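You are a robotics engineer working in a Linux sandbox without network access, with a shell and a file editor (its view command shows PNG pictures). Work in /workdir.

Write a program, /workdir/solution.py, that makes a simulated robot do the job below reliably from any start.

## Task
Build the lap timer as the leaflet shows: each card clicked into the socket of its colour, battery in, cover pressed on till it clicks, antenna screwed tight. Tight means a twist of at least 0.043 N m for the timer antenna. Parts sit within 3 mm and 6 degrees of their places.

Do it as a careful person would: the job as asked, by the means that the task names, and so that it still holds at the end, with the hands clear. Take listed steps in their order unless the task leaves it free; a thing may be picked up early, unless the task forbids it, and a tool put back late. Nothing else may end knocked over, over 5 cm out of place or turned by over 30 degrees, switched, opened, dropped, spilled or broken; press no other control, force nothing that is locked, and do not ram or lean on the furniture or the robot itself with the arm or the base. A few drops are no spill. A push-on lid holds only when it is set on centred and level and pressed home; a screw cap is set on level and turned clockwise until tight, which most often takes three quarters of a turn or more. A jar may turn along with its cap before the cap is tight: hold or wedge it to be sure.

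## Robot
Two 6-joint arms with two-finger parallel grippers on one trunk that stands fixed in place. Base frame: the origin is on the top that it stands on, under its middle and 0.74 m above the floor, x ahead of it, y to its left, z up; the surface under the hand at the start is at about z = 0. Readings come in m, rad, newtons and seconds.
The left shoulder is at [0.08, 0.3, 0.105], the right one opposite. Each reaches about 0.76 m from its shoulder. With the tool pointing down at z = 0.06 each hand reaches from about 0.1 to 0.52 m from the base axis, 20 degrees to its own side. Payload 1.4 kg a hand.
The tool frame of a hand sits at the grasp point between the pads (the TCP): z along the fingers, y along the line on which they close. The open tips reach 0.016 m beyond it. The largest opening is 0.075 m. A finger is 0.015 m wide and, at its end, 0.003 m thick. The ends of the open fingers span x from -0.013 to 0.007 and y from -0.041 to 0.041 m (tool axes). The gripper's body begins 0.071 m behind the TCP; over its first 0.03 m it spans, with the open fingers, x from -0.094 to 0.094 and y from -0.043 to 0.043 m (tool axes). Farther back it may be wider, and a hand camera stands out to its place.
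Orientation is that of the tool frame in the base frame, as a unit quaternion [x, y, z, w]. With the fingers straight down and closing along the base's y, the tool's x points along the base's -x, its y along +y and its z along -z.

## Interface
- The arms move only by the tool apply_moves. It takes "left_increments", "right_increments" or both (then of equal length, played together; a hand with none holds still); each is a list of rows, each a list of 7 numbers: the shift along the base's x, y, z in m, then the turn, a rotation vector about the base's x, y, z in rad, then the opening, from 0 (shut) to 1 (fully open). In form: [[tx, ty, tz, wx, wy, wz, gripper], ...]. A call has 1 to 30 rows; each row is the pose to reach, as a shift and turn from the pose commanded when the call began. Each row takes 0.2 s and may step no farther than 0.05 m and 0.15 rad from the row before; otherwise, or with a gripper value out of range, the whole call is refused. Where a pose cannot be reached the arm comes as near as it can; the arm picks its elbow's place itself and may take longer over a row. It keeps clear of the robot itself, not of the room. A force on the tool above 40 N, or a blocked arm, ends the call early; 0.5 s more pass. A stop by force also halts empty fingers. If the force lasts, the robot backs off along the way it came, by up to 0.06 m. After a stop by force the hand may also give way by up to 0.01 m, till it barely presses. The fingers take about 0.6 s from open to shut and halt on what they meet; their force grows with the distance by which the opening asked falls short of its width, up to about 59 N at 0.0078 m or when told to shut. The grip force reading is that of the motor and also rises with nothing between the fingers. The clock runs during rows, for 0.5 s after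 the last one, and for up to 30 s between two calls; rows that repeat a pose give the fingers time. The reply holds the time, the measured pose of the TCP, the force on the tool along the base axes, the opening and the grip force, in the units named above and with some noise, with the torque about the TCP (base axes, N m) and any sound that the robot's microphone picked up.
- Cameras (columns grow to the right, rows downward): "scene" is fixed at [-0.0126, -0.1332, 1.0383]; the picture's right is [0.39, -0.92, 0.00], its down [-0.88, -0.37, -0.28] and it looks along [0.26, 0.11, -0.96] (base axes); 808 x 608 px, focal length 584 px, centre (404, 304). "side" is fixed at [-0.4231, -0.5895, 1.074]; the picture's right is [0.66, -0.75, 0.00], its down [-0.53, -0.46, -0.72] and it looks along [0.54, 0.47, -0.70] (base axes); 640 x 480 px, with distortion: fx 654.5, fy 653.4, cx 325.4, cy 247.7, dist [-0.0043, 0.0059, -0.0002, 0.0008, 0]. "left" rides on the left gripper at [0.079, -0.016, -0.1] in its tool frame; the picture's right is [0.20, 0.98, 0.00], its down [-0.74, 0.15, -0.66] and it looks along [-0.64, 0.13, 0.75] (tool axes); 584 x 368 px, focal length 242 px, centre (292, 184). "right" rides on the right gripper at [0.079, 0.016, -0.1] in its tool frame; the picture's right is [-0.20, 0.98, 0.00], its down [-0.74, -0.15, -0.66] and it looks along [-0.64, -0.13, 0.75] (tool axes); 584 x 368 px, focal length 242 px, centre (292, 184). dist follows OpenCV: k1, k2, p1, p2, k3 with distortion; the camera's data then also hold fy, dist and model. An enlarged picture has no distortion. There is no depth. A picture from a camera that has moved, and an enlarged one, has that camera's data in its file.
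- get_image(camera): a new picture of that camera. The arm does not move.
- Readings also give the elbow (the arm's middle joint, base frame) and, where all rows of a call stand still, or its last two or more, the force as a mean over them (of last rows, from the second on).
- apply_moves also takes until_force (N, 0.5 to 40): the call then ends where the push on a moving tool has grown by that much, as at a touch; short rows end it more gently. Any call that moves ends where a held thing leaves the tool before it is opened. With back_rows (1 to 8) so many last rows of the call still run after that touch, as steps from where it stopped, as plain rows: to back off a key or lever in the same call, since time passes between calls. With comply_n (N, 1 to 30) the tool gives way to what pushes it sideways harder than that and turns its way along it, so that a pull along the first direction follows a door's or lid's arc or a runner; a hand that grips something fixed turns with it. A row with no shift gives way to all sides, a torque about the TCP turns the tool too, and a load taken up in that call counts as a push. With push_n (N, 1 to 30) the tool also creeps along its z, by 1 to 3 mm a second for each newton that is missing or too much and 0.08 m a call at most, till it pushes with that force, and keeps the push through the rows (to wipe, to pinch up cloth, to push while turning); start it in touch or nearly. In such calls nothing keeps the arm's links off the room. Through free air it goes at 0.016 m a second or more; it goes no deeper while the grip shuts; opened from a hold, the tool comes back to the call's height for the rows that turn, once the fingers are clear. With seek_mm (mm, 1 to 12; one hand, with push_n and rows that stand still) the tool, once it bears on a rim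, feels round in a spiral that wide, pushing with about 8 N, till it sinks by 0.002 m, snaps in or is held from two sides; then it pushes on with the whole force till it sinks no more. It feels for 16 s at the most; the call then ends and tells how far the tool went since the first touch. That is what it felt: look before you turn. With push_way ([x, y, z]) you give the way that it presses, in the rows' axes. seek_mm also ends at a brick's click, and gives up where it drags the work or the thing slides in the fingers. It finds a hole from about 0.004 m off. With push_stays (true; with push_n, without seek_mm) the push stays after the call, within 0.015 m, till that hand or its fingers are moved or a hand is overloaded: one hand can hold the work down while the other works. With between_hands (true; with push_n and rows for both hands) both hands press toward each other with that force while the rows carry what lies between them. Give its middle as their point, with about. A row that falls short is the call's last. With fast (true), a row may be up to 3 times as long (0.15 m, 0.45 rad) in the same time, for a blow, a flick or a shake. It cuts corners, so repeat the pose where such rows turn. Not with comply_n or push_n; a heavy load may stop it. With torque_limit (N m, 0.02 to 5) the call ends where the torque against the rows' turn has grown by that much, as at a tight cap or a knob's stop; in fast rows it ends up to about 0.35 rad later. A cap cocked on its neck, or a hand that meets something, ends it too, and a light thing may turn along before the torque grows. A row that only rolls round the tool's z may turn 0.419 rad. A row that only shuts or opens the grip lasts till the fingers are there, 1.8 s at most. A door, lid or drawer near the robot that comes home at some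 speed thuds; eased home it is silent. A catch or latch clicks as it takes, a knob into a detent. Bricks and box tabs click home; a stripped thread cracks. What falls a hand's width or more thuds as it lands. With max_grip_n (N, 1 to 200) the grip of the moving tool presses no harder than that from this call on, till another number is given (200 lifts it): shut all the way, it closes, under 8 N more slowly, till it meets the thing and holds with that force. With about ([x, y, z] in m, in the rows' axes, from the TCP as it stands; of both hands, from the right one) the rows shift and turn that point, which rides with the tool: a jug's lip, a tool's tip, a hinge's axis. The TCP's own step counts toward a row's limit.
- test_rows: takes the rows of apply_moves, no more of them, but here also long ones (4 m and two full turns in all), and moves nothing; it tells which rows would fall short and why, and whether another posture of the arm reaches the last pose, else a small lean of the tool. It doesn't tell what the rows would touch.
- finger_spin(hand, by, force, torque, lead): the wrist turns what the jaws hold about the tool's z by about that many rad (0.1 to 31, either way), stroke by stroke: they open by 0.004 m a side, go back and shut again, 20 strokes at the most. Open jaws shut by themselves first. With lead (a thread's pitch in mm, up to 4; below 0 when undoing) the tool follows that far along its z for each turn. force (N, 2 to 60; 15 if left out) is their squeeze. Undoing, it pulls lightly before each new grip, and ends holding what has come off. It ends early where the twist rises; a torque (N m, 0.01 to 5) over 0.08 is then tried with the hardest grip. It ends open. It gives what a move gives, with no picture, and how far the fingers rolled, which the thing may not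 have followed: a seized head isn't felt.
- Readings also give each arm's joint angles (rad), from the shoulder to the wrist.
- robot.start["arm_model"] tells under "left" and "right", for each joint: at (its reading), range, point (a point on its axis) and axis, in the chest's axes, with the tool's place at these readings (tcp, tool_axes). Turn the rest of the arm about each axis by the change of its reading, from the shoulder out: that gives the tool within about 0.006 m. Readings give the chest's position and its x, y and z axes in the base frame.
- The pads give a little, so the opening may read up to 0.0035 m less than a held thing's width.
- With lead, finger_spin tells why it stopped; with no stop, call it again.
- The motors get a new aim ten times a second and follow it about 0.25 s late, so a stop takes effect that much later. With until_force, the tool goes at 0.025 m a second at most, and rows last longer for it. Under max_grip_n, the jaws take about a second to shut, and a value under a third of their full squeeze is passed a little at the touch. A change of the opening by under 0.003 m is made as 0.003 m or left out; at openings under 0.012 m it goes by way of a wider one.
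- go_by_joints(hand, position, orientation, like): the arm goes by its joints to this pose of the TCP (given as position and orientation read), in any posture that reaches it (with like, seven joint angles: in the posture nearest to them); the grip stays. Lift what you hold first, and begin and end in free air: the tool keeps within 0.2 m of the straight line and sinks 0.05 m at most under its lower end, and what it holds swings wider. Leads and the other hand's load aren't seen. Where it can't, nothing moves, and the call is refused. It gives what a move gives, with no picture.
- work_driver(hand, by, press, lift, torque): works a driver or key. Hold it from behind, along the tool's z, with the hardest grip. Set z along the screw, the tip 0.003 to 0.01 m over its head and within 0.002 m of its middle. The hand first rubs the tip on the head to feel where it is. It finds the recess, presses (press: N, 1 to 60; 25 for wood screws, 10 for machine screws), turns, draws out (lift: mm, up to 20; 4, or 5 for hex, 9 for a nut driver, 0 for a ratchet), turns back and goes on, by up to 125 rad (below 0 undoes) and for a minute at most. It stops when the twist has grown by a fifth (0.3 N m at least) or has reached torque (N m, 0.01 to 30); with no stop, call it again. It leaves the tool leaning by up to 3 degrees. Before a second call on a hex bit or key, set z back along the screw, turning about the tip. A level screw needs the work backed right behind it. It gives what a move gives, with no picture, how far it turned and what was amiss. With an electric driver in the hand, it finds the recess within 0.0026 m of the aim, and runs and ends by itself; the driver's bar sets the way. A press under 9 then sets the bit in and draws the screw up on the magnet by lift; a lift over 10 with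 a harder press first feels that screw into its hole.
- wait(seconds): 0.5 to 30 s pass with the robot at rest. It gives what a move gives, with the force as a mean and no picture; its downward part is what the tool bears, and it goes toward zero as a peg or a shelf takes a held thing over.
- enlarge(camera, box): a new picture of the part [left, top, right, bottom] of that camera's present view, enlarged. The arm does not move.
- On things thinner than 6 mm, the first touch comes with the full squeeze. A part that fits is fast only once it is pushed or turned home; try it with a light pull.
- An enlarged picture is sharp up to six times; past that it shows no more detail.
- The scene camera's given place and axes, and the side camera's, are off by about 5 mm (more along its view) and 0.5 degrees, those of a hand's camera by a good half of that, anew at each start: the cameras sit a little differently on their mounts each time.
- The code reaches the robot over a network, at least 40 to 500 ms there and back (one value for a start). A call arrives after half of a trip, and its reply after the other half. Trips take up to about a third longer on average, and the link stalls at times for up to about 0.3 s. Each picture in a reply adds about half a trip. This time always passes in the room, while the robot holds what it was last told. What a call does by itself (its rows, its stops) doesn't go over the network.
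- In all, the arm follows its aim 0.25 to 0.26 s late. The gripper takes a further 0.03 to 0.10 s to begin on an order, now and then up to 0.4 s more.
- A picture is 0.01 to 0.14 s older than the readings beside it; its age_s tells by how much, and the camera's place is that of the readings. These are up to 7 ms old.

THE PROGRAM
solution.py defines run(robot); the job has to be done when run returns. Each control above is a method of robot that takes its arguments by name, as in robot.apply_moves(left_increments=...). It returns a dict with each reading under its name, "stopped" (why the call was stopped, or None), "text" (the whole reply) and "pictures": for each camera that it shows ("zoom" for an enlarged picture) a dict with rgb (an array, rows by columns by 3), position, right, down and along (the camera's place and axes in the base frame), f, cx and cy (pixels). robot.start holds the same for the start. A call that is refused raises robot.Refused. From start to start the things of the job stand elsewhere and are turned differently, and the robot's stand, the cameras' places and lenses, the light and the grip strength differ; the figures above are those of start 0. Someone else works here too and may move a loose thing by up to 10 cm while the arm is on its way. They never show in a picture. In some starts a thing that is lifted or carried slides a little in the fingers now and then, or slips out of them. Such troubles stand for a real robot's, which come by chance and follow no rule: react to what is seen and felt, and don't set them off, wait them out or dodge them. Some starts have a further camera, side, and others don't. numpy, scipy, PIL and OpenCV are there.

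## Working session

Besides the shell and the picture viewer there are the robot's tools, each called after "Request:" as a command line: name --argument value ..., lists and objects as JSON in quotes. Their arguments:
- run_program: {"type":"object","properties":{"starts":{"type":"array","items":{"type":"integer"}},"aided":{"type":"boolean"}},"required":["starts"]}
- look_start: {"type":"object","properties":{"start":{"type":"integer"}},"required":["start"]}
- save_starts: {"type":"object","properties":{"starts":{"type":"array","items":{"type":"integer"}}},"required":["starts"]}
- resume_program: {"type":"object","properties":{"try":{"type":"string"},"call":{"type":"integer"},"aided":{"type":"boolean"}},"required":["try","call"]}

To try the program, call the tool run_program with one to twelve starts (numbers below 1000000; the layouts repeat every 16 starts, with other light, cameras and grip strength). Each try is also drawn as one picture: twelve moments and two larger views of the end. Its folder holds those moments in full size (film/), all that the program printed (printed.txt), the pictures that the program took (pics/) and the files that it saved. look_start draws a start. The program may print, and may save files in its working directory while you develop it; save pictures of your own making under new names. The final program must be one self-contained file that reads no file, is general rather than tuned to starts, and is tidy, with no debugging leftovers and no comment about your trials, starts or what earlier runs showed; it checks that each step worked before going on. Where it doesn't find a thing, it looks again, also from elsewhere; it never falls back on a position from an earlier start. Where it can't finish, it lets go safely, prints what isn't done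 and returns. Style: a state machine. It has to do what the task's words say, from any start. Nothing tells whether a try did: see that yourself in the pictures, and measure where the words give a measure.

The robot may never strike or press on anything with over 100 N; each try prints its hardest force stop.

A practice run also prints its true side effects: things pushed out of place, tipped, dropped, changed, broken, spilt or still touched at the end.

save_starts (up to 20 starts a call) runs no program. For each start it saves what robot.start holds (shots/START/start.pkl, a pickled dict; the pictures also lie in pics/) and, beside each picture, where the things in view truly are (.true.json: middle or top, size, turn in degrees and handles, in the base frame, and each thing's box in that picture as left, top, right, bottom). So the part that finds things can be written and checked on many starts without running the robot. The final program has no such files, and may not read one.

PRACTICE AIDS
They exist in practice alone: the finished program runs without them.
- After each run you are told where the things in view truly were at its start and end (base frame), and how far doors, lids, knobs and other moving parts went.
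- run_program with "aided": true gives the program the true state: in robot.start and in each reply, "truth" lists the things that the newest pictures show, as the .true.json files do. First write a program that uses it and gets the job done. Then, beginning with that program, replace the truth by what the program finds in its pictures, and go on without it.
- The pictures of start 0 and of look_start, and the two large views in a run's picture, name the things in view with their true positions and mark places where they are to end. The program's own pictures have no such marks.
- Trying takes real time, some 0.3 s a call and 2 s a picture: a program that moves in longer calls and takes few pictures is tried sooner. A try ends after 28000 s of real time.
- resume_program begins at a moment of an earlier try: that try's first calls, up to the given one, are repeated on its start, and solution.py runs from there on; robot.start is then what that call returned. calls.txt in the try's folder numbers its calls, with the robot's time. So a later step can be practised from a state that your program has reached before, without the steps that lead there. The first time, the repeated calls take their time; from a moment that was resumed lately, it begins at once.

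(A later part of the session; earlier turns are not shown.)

```bash
cd /workdir; ls; wc -l src/*.py; cat build.sh; cat dev/debug.py; ls runs | tail -30
```

```text
__pycache__
build.sh
dev
mont.py
pics
runs
shots
solution.py
src
src_020
src_025
start0
   95 src/p1_geometry.py
  287 src/p2_vision.py
  170 src/p3_things.py
  302 src/p4_arms.py
  302 src/p5_eyes.py
  241 src/p6_plans.py
  369 src/p7_job.py
 1766 total
#!/bin/sh
cd /workdir; cat src/p*.py > solution.py; [ "$1" = final ] || cat dev/debug.py >> solution.py; python3 -m py_compile solution.py && wc -l solution.py


# ---- development hooks (not part of the final program)
import pickle, time, os, sys
np.set_printoptions(precision=3, suppress=True, linewidth=200)
DBG = dict(n=0, log=open('log.txt', 'w'), robot=None, clock=0, keep=[])
SKIP = ()
LIMIT = 4200
RESUME = None
STOP = None
DROPS = 0
def log(*a):
    print(*a, file=DBG['log'], flush=True)
def six(p): return (untwist(p) / np.repeat([MM, DEG], 3)).round(1)
_View = View.__init__
def _view_init(self, picture, gains, pose, screens=(), balls=np.zeros((0, 4))):
    _View(self, picture, gains, pose, screens, balls)
    DBG['n'] += 1; self.id = DBG['n']
    cv2.imwrite(f'v{self.id:03d}.png', picture['rgb'][..., ::-1])
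    pickle.dump(dict(pic={k: v for k, v in picture.items() if k != 'rgb'}, gains=gains, pose=pose, balls=balls, hands=[(a.width, a.tool) for a in DBG['job'].arms], screens=[(p, m) for s, p, m in screens]), open(f'v{self.id:03d}.pkl', 'wb'))
    watchdog()
View.__init__ = _view_init
class Overtime(BaseException): pass
def watchdog():
    if time.time() - DBG['t0'] > LIMIT or DBG['clock'] > 6000: raise Overtime()
_fit = fit
def fit(views, shape, guess, doubt, reach=6, others=(), enough=.85):
    t = time.time(); r = _fit(views, shape, guess, doubt, reach, others, enough)
    names = {id(t.shape): t.name for t in DBG['job'].things}
    DBG['keep'].append(dict(views=[(v.id, v.pose, bool(v.screens)) for v in views], name=names.get(id(shape), 'other'), guess=guess, freedom=doubt, reach=reach, others=[(names[id(s)], p) for s, p in others], result=tuple(r)))
    log(f'      fit#{len(DBG["keep"]) - 1}', [v.id for v in views], names.get(id(shape), 'other'), 'q %.2f n %d' % r[1:], 'moved', six(inv(guess) @ r.pose), 'at', (r.pose[:3, 3] * 1000).round(1), '%.1fs' % (time.time() - t))
    return r
_take = Arm.take
def _take2(self, reply, freely=True):
    DBG['clock'] = reply['clock']; watchdog()
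    notes = [l for l in reply['text'].split('\n') if l and not l.startswith(('left_', 'right_', 'chest', 'clock', 'stops so far')) and 'stops so far' not in l and 'joints allow' not in l]
    if notes or reply['stopped']: log('    note', self.side, reply['clock'], notes, reply['stopped'])
    return _take(self, reply, freely)
Arm.take = _take2
_play = Arm.play
def _play2(self, qs, **o):
    DBG.setdefault('plays', []).append(dict(side=self.side, clock=DBG['clock'], qs=np.array(qs), start=self.joints, other=self.other.joints, offsets=self.offsets, correction=self.correction, things=[(t.name, t.pose) for t in self.things], held=self.held and (self.held.name, self.in_hand), opening=self.opening))
    if DROPS and self.held and self.opening == 0 and not o and len(qs) >= 4 and DBG['state'] in ('GRASP', 'LAY_DOWN', 'HAND_OVER', 'ALIGN') and self.held.name not in DBG['dropped']:
        hit = np.nonzero(DBG['rng'].random(len(qs)) < DROPS * (1 if self.held.kind == 'card' else 2.5))[0]
        if len(hit) and np.abs(qs[-1] - qs[0]).max() > .02:
            DBG['dropped'].add(self.held.name); _play(self, qs[:hit[0] + 1])
            log('  FORCED DROP', self.held.name, DBG['state'], ((self.tool @ self.in_hand)[:3, 3] * 1000).round())
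            self.opening = self.held_width + 12 * MM; _play(self, [self.aim] * 2); self.opening = 0
            return _play(self, [self.aim] * 7, max_grip_n=10)
    return _play(self, qs, **o)
Arm.play = _play2
_grip = Arm.grip
def _grip2(self, opening, **o):
    _grip(self, opening, **o); log('    grip', self.side, opening, '->', self.width, self.reply[self.side + '_grip_force'])
Arm.grip = _grip2
_best = Planner.best_grip
def _best2(self, part):
    g = _best(self, part); log('    grip plan', g.arm.side, 'score %.1f' % g.score, 'direct', g.direct, 'open', round(g.opening, 3), 'tilt %.0f' % (np.arccos(min(1, -g.tool[2, 2])) / DEG), g.tool[:3, 3], g.sweep); return g
Planner.best_grip = _best2
for _s in State:
    if hasattr(Job, _s.name.lower()):
        def _wrap(f, name):
            def g(self):
                log(f'{name} {self.part.name if self.part else ""} call={DBG["calls"]} t={DBG["clock"]:.0f} real={time.time() - DBG["t0"]:.0f}')
                DBG['state'] = name
                if STOP and STOP(self, name): raise Overtime()
                dump(self, name)
                try: r = f(self)
                except Exception as e: log('  !!', repr(e)); raise
                if name == 'CALIBRATE': log('  offsets', [((a.offsets / DEG).round(1), six(a.stand)) for a in self.arms], 'timer', six(self.timer.pose))
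                if name == 'SURVEY': log('  things', [(t.name, None if t.pose is None else (t.pose[:3, 3] * 1000).round().astype(int).tolist() + [round(heading(t.pose, Z) / DEG)]) for t in self.things])
                return r
            return g
        setattr(Job, _s.name.lower(), _wrap(getattr(Job, _s.name.lower()), _s.name))
ARM = 'offsets stand correction mount in_hand held_width aim opening adrift heard joints width reply'.split()
def dump(job, name):
    d = dict(state=name, clock=DBG['clock'], part=job.part and job.part.name, seat=job.seat, rolled=job.rolled, failed=job.failed and job.failed.name,
             grip=job.grip and tuple(job.grip._replace(arm=job.grip.arm.side)),
             arms=[({k: getattr(a, k) for k in ARM}, a.held and a.held.name) for a in job.arms],
             cams=[(c.correction, c.anchored) for c in job.eyes.fixed], overview=job.eyes.overview and job.eyes.overview.id,
             things=[(t.name, t.pose, getattr(t, 'fitted', None), getattr(t, 'fallen', None)) for t in job.things])
    for a, _ in d['arms']: a['reply'] = {k: v for k, v in a['reply'].items() if k != 'pictures'}
    pickle.dump(d, open(f'state{DBG["calls"]:04d}{name}.pkl', 'wb'))
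def restore(job, path):
    d = pickle.load(open(path, 'rb'))
    for name, pose, fitted, fallen in d['things'][len(job.things):]: job.things.append(make_rig() if 'rig' in name else make_leaflet())
    for t, (name, pose, fitted, fallen) in zip(job.things, d['things']):
        t.pose = pose
        if fitted is not None: t.fitted, t.fallen = fitted, fallen
    by = {t.name: t for t in job.things}; by[None] = None
    for a, (fields, held) in zip(job.arms, d['arms']): vars(a).update(fields); a.held = by[held]
    for c, (c.correction, c.anchored) in zip(job.eyes.fixed, d['cams']): pass
    job.part, job.seat, job.rolled, job.failed = by[d['part']], d['seat'], d['rolled'], d['failed'] and State[d['failed']]
    if d['grip']: job.grip = Grip(*d['grip']); job.grip = job.grip._replace(arm=job.left if job.grip.arm == 'left' else job.right)
    f = f'{os.path.dirname(path)}/v{d["overview"]:03d}'
    if not os.path.exists(f + '.pkl'): job.eyes.overview = job.eyes.fixed[0].look(); return State[d['state']]
    v = pickle.load(open(f + '.pkl', 'rb'))
    job.eyes.overview = View(dict(v['pic'], rgb=cv2.imread(f + '.png')[..., ::-1]), v['gains'], v['pose'])
    return State[d['state']]
class Counting:
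    def __init__(self, robot, start): self.r, self.start, self.Refused = robot, start, robot.Refused
    def __getattr__(self, name):
        def call(**k):
            r = getattr(self.r, name)(**k); DBG['calls'] += 1
            return r
        return call
def run(robot):
    DBG['t0'] = time.time(); DBG['calls'] = int(os.path.basename(RESUME)[5:9]) if RESUME else 0
    start = pickle.load(open(os.path.dirname(RESUME) + '/first.pkl', 'rb')) if RESUME else dict(robot.start)
    pickle.dump(start, open('first.pkl', 'wb'))
    job = DBG['job'] = Job(Counting(robot, start))
    _choose = job.choose
    def choose():
        job.parts = [p for p in job.parts if not any(k in p.name for k in SKIP)]
        return _choose()
    job.choose = choose
    DBG['rng'] = np.random.default_rng(int(start['pictures']['scene']['rgb'].sum())); DBG['dropped'] = set()
    try:
        job.run(restore(job, RESUME) if RESUME else State.SURVEY)
        while DROPS and job.part and not job.part.fitted and job.part in job.parts:
            log('  GAVE UP', job.part.name); job.parts.remove(job.part); job.run(State.CHOOSE)
    except Overtime: print('WATCHDOG')
    finally: pickle.dump(DBG['keep'], open('fits.pkl', 'wb')); pickle.dump(DBG.get('plays'), open('plays.pkl', 'wb')); log('end real', round(time.time() - DBG['t0']))
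020_start7
020_start9
021_start9
022_start9
023_start2
024_start2
025_start14
025_start16
025_start17
025_start2
025_start21
025_start22
025_start23
025_start26
025_start28
025_start3
025_start31
025_start8
026_start19
026_start32
026_start33
026_start34
026_start36
026_start37
026_start38
026_start39
026_start41
026_start43
026_start45
026_start47
```

```bash
cd /workdir; cat src/p1*.py src/p2*.py
```

```text
"""Builds the lap timer: five cards, battery, cover and antenna.

Things are found by matching their shapes to the pictures. The cards lie flat, so the right hand picks
each one up by its edges and gives it to the left hand, which fits every part. A part that the proper
hand cannot take where it lies is first laid down elsewhere. Job, at the end, is the state machine.

Poses are 4 x 4 matrices in metres; shapes are written in millimetres.
"""
import contextlib
import enum
import functools
import itertools
import re
from collections import Counter, namedtuple

import cv2
import numpy as np
from scipy.optimize import least_squares
from scipy.spatial import ConvexHull
from scipy.spatial.transform import Rotation

# ---------------------------------------------------------------------------------------- geometry

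MM = 1e-3
DEG = np.pi / 180
X, Y, Z = range(3)


def frame(axes=np.eye(3), origin=(0, 0, 0)):
    pose = np.eye(4)
    pose[:3, :3], pose[:3, 3] = axes, origin
    return pose


def shift(x=0., y=0., z=0.):
    """A translation given in millimetres."""
    return frame(origin=(x * MM, y * MM, z * MM))


def turn(axis, angle):
    """A rotation about X, Y or Z, or a stack of them for an array of angles."""
    i, j = (axis + 1) % 3, (axis + 2) % 3
    pose = np.tile(np.eye(4), np.shape(angle) + (1, 1))
    pose[..., i, i] = pose[..., j, j] = np.cos(angle)
    pose[..., j, i], pose[..., i, j] = np.sin(angle), -np.sin(angle)
    return pose


def inv(pose):
    return frame(pose[:3, :3].T, -pose[:3, :3].T @ pose[:3, 3])


def carry(pose, points):
    return np.asarray(points) @ np.swapaxes(pose[..., :3, :3], -1, -2) + (
        pose[:3, 3] if pose.ndim == 2 else pose[:, None, :3, 3])


def twist(six):
    """The pose for a shift and a rotation vector."""
    return frame(Rotation.from_rotvec(six[3:]).as_matrix(), six[:3])


def untwist(pose):
    return np.r_[pose[:3, 3], Rotation.from_matrix(pose[:3, :3]).as_rotvec()]


def apart(a, b):
    """Distance and angle between two poses."""
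    six = untwist(inv(a) @ b)
    return np.linalg.norm(six[:3]), np.linalg.norm(six[3:])


def blend(a, b, share):
    return a @ twist(share * untwist(inv(a) @ b))


def levelled(pose, height):
    """The pose stood exactly on whichever of its axes is nearest to upright, at the given height."""
    up = pose[:3, np.abs(pose[Z, :3]).argmax()]
    up = up * np.sign(up[Z])
    axis = np.cross(up, (0, 0, 1))
    lean = Rotation.from_rotvec(axis / np.sinc(np.arccos(min(up[Z], 1)) / np.pi)).as_matrix()
    return frame(lean @ pose[:3, :3], (*pose[:2, 3], height))


def heading(pose, up):
    """The compass direction of a pose that has the given axis upright."""
    axis = pose[:3, Y if up == X else X]
    return np.arctan2(axis[Y], axis[X])


def ramp(value, low, high):
    return np.clip((value - low) / (high - low), 0, 1)


# ------------------------------------------------------------------------------------------ vision

BENCH = np.array([170., 140., 105.])  # every camera is balanced so that the wood has this colour
HUES = {  # paint: hue in degrees, tolerance, least saturation
    'wood': (57, 18, .11), 'red': (-3, 22, .2), 'orange': (45, 24, .28), 'yellow': (80, 17, .27), 'gold': (75, 22, .27),
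    'green': (145, 30, .15), 'board': (150, 45, .08), 'blue': (-128, 30, .15), 'purple': (-58, 30, .15)}
NEUTRALS = {  # paint: brightness relative to the wood where it begins and is sure, most saturation
    'black': (.8, .55, .16), 'dark': (.7, .4, 1), 'white': (.6, .95, .135), 'grey': (.4, .6, .105)}

Fit = namedtuple('Fit', 'pose quality support')


def tints(rgb):
    r, g, b = np.moveaxis(rgb + 8, -1, 0)
    return (r - g) / (r + g), (g - b) / (g + b)


def likeness(rgb, paint):
    """How well balanced colours match a paint, from 0 to 1."""
    u, v = tints(rgb)
    saturation = np.hypot(u, v)
    if paint in NEUTRALS:
        begins, sure, most = NEUTRALS[paint]
        return ramp(rgb.mean(-1) / BENCH.mean(), begins, sure) * ramp(saturation, most + .03, most - .03)
    hue, tolerance, least = HUES[paint]
    off = np.abs((np.arctan2(v, u) / DEG - hue + 180) % 360 - 180)
    return ramp(off, tolerance + 8, tolerance - 4) * ramp(saturation, least - .04, least + .06)


def white_balance(picture):
    """Channel gains for one camera. The wood is the commonest likely tint where its picture shows the bench."""
    rows, columns = np.mgrid[:picture['rgb'].shape[0]:3, :picture['rgb'].shape[1]:3]
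    camera = camera_pose(picture)
    rays = np.dstack([columns - picture['cx'], rows - picture['cy'], np.full(rows.shape, picture['f'])]) @ camera[:3, :3].T
    spots = camera[:2, 3] + rays[..., :2] * camera[Z, 3] / np.maximum(-rays[..., Z:], 1)
    rgb = picture['rgb'][::3, ::3][np.all((spots > (.05, -.5)) & (spots < (.47, .5)), -1)].astype(float)
    rgb = rgb[rgb[:, 1] > 60]
    tint = np.transpose(tints(rgb))
    usual, trials = np.array(tints(BENCH)), tint[::len(tint) // 300 + 1]
    alike = np.linalg.norm(trials[:, None] - tint, axis=-1) < .04
    wood = alike[np.argmax(alike.sum(1) * np.exp(-np.sum((trials - usual) ** 2, 1) / .15 ** 2))]
    return BENCH / np.median(rgb[wood], 0)


class Solid:
    """A convex piece of one paint: the hull of its corners, rounded outward by a radius."""

    def __init__(self, corners, paint, radius=0., outlined=True):
        self.corners, self.paint, self.radius = np.array(corners, float) * MM, paint, radius * MM
        self.pitch = 4 if paint == 'dark' else 1.2
        hull = ConvexHull(self.corners)
        _, first, face = np.unique(hull.equations.round(5), axis=0, return_index=True, return_inverse=True)
        face = face.ravel()
        self.planes = hull.equations[first]
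        self.edges = [(*self.corners[np.delete(triangle, k)], self.planes[face[i], :3], self.planes[face[j], :3])
                      for i, (triangle, near) in enumerate(zip(hull.simplices, hull.neighbors))
                      for k, j in enumerate(near) if outlined and j > i and face[i] != face[j]]


def box(x, y, z, paint, radius=0., outlined=True):
    spans = [(min(span) + radius, max(span) - radius) for span in (x, y, z)]
    return Solid(list(itertools.product(*spans)), paint, radius, outlined)


def lathe(profile, paint, radius=0., x=0., sides=16, outlined=True):
    """A round piece about an upright axis, from (radius, height) pairs."""
    angles = np.arange(sides) * 2 * np.pi / sides
    return Solid([(x + r * np.cos(a), r * np.sin(a), z) for r, z in profile for a in angles], paint, radius, outlined)


class Shape:
    """What a thing looks like. The paint of its first solid is the one that is searched for."""

    def __init__(self, solids):
        self.solids = solids
        self.paints = np.array([solid.paint for solid in solids] + [''])
        self.corners = np.vstack([solid.corners for solid in solids])
        rows = []
        for k, solid in enumerate(solids):
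            for a, b, left, right in solid.edges:
                length = np.linalg.norm(b - a)
                count = min(int(length / (solid.pitch * MM)), 24)
                rows += [(*(a + (b - a) * (i + 1) / (count + 1)), *((b - a) / length), *left, *right, solid.radius, k)
                         for i in range(count)]
        rows = np.reshape(rows, (-1, 14))
        self.points, self.along, self.left, self.right = np.split(rows[:, :12], 4, axis=1)
        self.radius, self.owner = rows[:, 12:13], rows[:, 13].astype(int)

    def cast(self, eye, points, grow=0.):
        """For rays from the eye through points: the solid hit first (or -1) and where (1 is at the point)."""
        rays = points - eye
        first, which = np.full(len(points), np.inf), np.full(len(points), -1)
        for k, solid in enumerate(self.solids):
            slope = rays @ solid.planes[:, :3].T
            gap = .75 * solid.radius + grow - solid.planes[:, 3] - solid.planes[:, :3] @ eye
            cut = gap / np.where(np.abs(slope) < 1e-12, 1e-12, slope)
            enter, leave = np.where(slope < 0, cut, -np.inf).max(1), np.where(slope >= 0, cut, np.inf).min(1)
            hit = (enter < leave) & (enter > 0) & (enter < first)
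            first[hit], which[hit] = enter[hit], k
        return which, first

    def outline(self, eye):
        """Points at which one paint ends as seen from the eye: place, tangent, normal and the two paints."""
        rays = self.points - eye
        i = np.nonzero(np.sum(rays * self.left, 1) * np.sum(rays * self.right, 1) < 0)[0]
        out = np.cross(self.along[i], rays[i])
        out *= (np.sign(np.sum(out * (self.left[i] + self.right[i]), 1)) / np.linalg.norm(out, axis=1))[:, None]
        points = self.points[i] + out * self.radius[i]
        inner = self.cast(eye, points - out * (.5 * MM + .25 * self.radius[i]))[0]
        outer = self.cast(eye, points + out * .6 * MM)[0]
        shown = (inner == self.owner[i]) & (self.paints[inner] != self.paints[outer])
        return [a[shown] for a in (points, self.along[i], out, self.paints[inner], self.paints[outer])]


class View:
    """A picture with its camera's pose. Screens (shape, pose, margin) and balls, both in the camera's frame,
    hide parts of it."""

    def __init__(self, picture, gains, pose, screens=(), balls=np.zeros((0, 4))):
        self.rgb = cv2.GaussianBlur((picture['rgb'] * gains).astype(np.float32), (0, 0), .8)
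        self.focal = np.array([picture['f'], picture.get('fy') or picture['f']])
        self.centre = np.array([picture['cx'], picture['cy']])
        self.size = np.array(self.rgb.shape[1::-1])
        self.pose, self.screens, self.balls = pose, list(screens), balls

    def pixel(self, seen):
        """Where points in the camera's frame lie in the picture."""
        return self.centre + self.focal * seen[..., :2] / np.maximum(seen[..., 2:], MM)

    def shows(self, pixels, border=2):
        return np.all((pixels > border) & (pixels < self.size - border), -1)

    def uncovered(self, seen, others=()):
        """Which points, given in the camera's frame, are in the picture with nothing before them."""
        distance = np.linalg.norm(seen, axis=1, keepdims=True)
        along = seen / distance @ self.balls[:, :3].T
        behind = (along > 0) & (along < distance) & (np.sum(self.balls[:, :3] ** 2, 1) - along ** 2 < self.balls[:, 3] ** 2)
        free = self.shows(self.pixel(seen), 4) & (seen[:, Z] > 20 * MM) & ~behind.any(1)
        for screen, place, margin in self.screens + [(shape, inv(self.pose) @ pose, .5 * MM) for shape, pose in others]:
            free &= screen.cast(inv(place)[:3, 3], carry(inv(place), seen), margin)[1] > 1
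        return free

    def colours(self, pixels):
        pixels = np.clip(pixels - .5, -10, 10000).astype(np.float32)
        return cv2.remap(self.rgb, pixels[..., 0], pixels[..., 1], cv2.INTER_LINEAR, borderMode=cv2.BORDER_REPLICATE)


def camera_pose(picture):
    axes = np.array([picture['right'], picture['down'], picture['along']]).T
    return frame(Rotation.from_matrix(axes).as_matrix(), picture['position'])


def measure_edges(view, shape, pose, reach, others):
    """Looks across the expected outline for the real one. Gives, for each point, how it moves with the
    pose (pixels per twist), how far off it is (pixels), how clear it is, and the pixels per metre."""
    placed = inv(view.pose) @ pose
    points, along, out, inner, outer = shape.outline(inv(placed)[:3, 3])
    seen = carry(placed, points)
    keep = view.uncovered(seen, others)
    if keep.sum() < 6:
        return None
    points, along, out, inner, outer, seen = (a[keep] for a in (points, along, out, inner, outer, seen))
    pixels = view.pixel(seen)
    tangent = view.pixel(carry(placed, points + .1 * MM * along)) - pixels
    tangent /= np.linalg.norm(tangent, axis=1, keepdims=True) + 1e-12
    normal = tangent @ [[0, 1], [-1, 0]]
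    normal *= np.sign(np.sum(normal * (view.pixel(carry(placed, points + .1 * MM * out)) - pixels), 1))[:, None]

    scale = view.focal[0] / np.median(seen[:, Z])
    far = int(np.clip(reach * scale, 3, 60))
    steps = np.arange(-far - 3, far + 4)
    lines = pixels[:, None] + normal[:, None] * steps[:, None]
    rgb = np.mean([view.colours(lines + k * tangent[:, None]) for k in (-1.5, 0, 1.5)], 0)
    contrast = np.linalg.norm(rgb[:, 3:-1] - rgb[:, 1:-3], axis=-1)
    before, after = (rgb[:, :-6] + rgb[:, 1:-5]) / 2, (rgb[:, 6:] + rgb[:, 5:-1]) / 2
    here = contrast[:, 1:-1]
    clear = np.minimum(here / (12 + .12 * before.mean(-1)), 1) * view.shows(lines[:, 3:-3])
    clear *= (here >= contrast[:, :-2]) & (here > contrast[:, 2:])
    for paint in set(inner):
        k = inner == paint
        if paint == 'dark':
            clear[k] *= ramp(before[k].sum(-1) / (after[k].sum(-1) + 1), .9, .7)
        else:
            clear[k] *= likeness(before[k], paint) * (1 - .85 * likeness(after[k], paint))
    for paint in set(outer) - {''}:
        k = outer == paint
        clear[k] *= .4 + .6 * likeness(after[k], paint)
    i, j = np.arange(len(points)), np.argmax(clear * np.exp(-.5 * (steps[3:-3] / far) ** 2) * (1 + here / 200), 1)
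    a, b, c = (contrast[i, j + k] for k in range(3))
    off = steps[3:-3][j] + np.clip(.5 * (a - c) / np.minimum(a - 2 * b + c, -1e-6), -.5, .5)

    pull = np.c_[normal, -np.sum(normal * seen[:, :2], 1) / seen[:, Z]] * view.focal[0] / seen[:, 2:] @ placed[:3, :3]
    return np.c_[pull, np.cross(points, pull)], off, clear[i, j], np.full(len(off), scale)


def converge(views, shape, guess, pose, freedom, reach, others):
    """Moves a shape from a pose until its outline matches the views, looking less far in each round."""
    for far in np.r_[np.geomspace(reach, .8, 7), .8]:
        found = [measure_edges(view, shape, pose, far * MM, others) for view in views]
        if not any(found):
            return Fit(guess, 0., 0)
        slope, off, clear, scale = (np.concatenate(a) for a in zip(*filter(None, found)))
        drift, step = untwist(inv(guess) @ pose), np.zeros(6)
        for width in np.geomspace(max(.7 * far, .2), .2, 6):
            noise = np.maximum(.7, width * MM * scale)
            weight = clear / (1 + ((off - slope @ step) / noise) ** 2) ** 2 / (2 * noise) ** 2
            step = np.linalg.solve(slope.T @ (slope * weight[:, None]) + np.diag(freedom ** -2),
                                   slope.T @ (weight * off) - drift / freedom ** 2)
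        pose = pose @ twist(step)
    good = (clear > .15) & (np.abs(off - slope @ step) < np.maximum(1.2, .35 * MM * scale))
    return Fit(pose, good.mean(), int(good.sum()))


def fit(views, shape, guess, doubt, reach=6, others=(), enough=.85):
    """The pose in which a shape matches the views. The doubt about the guess is along and about its own
    axes (mm, degrees), and others may hide the shape. A poor match is tried again from around the guess."""
    freedom = np.array(doubt) * np.repeat([MM, DEG], 3)
    best = converge(views, shape, guess, guess, freedom, reach, others)
    for factor, axis in itertools.product((1, -1, 2, -2), np.nonzero(np.array(doubt) >= 3)[0]):
        if best.quality > enough:
            break
        trial = converge(views, shape, guess, guess @ twist(factor * freedom * np.eye(6)[axis]), freedom, reach, others)
        if trial.quality > best.quality + .06 and trial.support > best.support:
            best = trial
    return best


def grid(half, cell):
    xs, ys = np.meshgrid(*(np.arange(-round(h / cell), round(h / cell) + 1) * cell for h in half))
    return np.stack([xs, ys, 0 * xs], -1)


def match_tile(view, shape, centre, half, attitudes, cell):
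    """Slides the shape over a level patch. Gives for each place its best score, attitude and position."""
    eye = view.pose[:3, 3] - centre

    def shadow(points):
        return (eye + (points - eye) * eye[Z] / np.maximum(eye[Z] - points[:, Z:], 20 * MM))[:, :2]

    rim = max(round(6 * MM / cell), 3)
    extent = np.max([np.abs(shadow(carry(attitude, shape.corners))).max(0) for attitude in attitudes], 0)
    columns, rows = (np.minimum(extent, .4) / cell).astype(int) + rim + 2
    area = grid(half + cell * np.array([columns, rows]), cell) + centre
    seen = carry(inv(view.pose), area)
    rgb, shown = view.colours(view.pixel(seen)), view.shows(view.pixel(seen)) & (seen[..., Z] > 20 * MM)
    paints = list(dict.fromkeys(shape.paints[:-1]))
    maps = [(likeness(rgb, paint) * shown).astype(np.float32) for paint in paints + ['wood']]
    if maps[0].sum() < 10:
        return None

    def share(evidence, mask):
        return cv2.matchTemplate(evidence, (mask / max(mask.sum(), 1)).astype(np.float32), cv2.TM_CCORR)

    scores = []
    for attitude in attitudes:
        stencil = np.zeros((2 * rows + 1, 2 * columns + 1), np.uint8)
        for solid in sorted(shape.solids, key=lambda solid: attitude[Z, :3] @ solid.corners.mean(0)):
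            hull = cv2.convexHull((16 * (shadow(carry(attitude, solid.corners)) / cell + (columns, rows))).astype(np.int32))
            cv2.fillConvexPoly(stencil, hull, 1 + paints.index(solid.paint), shift=4)
        around = cv2.dilate(stencil, np.ones((2 * rim + 1,) * 2)).astype(bool) & ~cv2.dilate(stencil, None).astype(bool)
        score = share(maps[0], stencil == 1) * (1 - share(maps[0], around)) * (.2 + .8 * share(maps[-1], around))
        others = [k for k in range(1, len(paints)) if np.any(stencil == k + 1)]
        if others:
            score *= .3 + .7 * np.mean([share(maps[k], stencil == k + 1) for k in others], 0)
        scores.append(score)
    return np.max(scores, 0).ravel(), np.argmax(scores, 0).ravel(), area[rows:-rows, columns:-columns].reshape(-1, 3)


def search(view, shape, region, height, attitudes, cell, keep=1, spacing=15 * MM):
    """The best (score, pose) pairs for a shape whose origin lies at a height within a region (low, high)."""
    low, high = np.array(region, float)
    depth = max(np.abs(carry(attitude, shape.corners)[:, Z]).max() for attitude in attitudes)
    counts = np.ceil((high - low) / max(3 * cell * (view.pose[Z, 3] - height) / depth, .1)).astype(int)
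    half = (high - low) / counts / 2
    centres = [np.r_[low + half * (2 * np.array(k) + 1), height] for k in np.ndindex(*counts)]
    tiles = list(filter(None, (match_tile(view, shape, centre, half, attitudes, cell) for centre in centres)))
    if not tiles:
        return []
    scores, chosen, places = (np.concatenate(a) for a in zip(*tiles))
    found = []
    while len(found) < keep and scores.max() > .04:
        best = scores.argmax()
        found.append((scores[best], frame(origin=places[best]) @ attitudes[chosen[best]]))
        scores[np.linalg.norm(places - places[best], axis=1) < spacing] = 0
    return found
```

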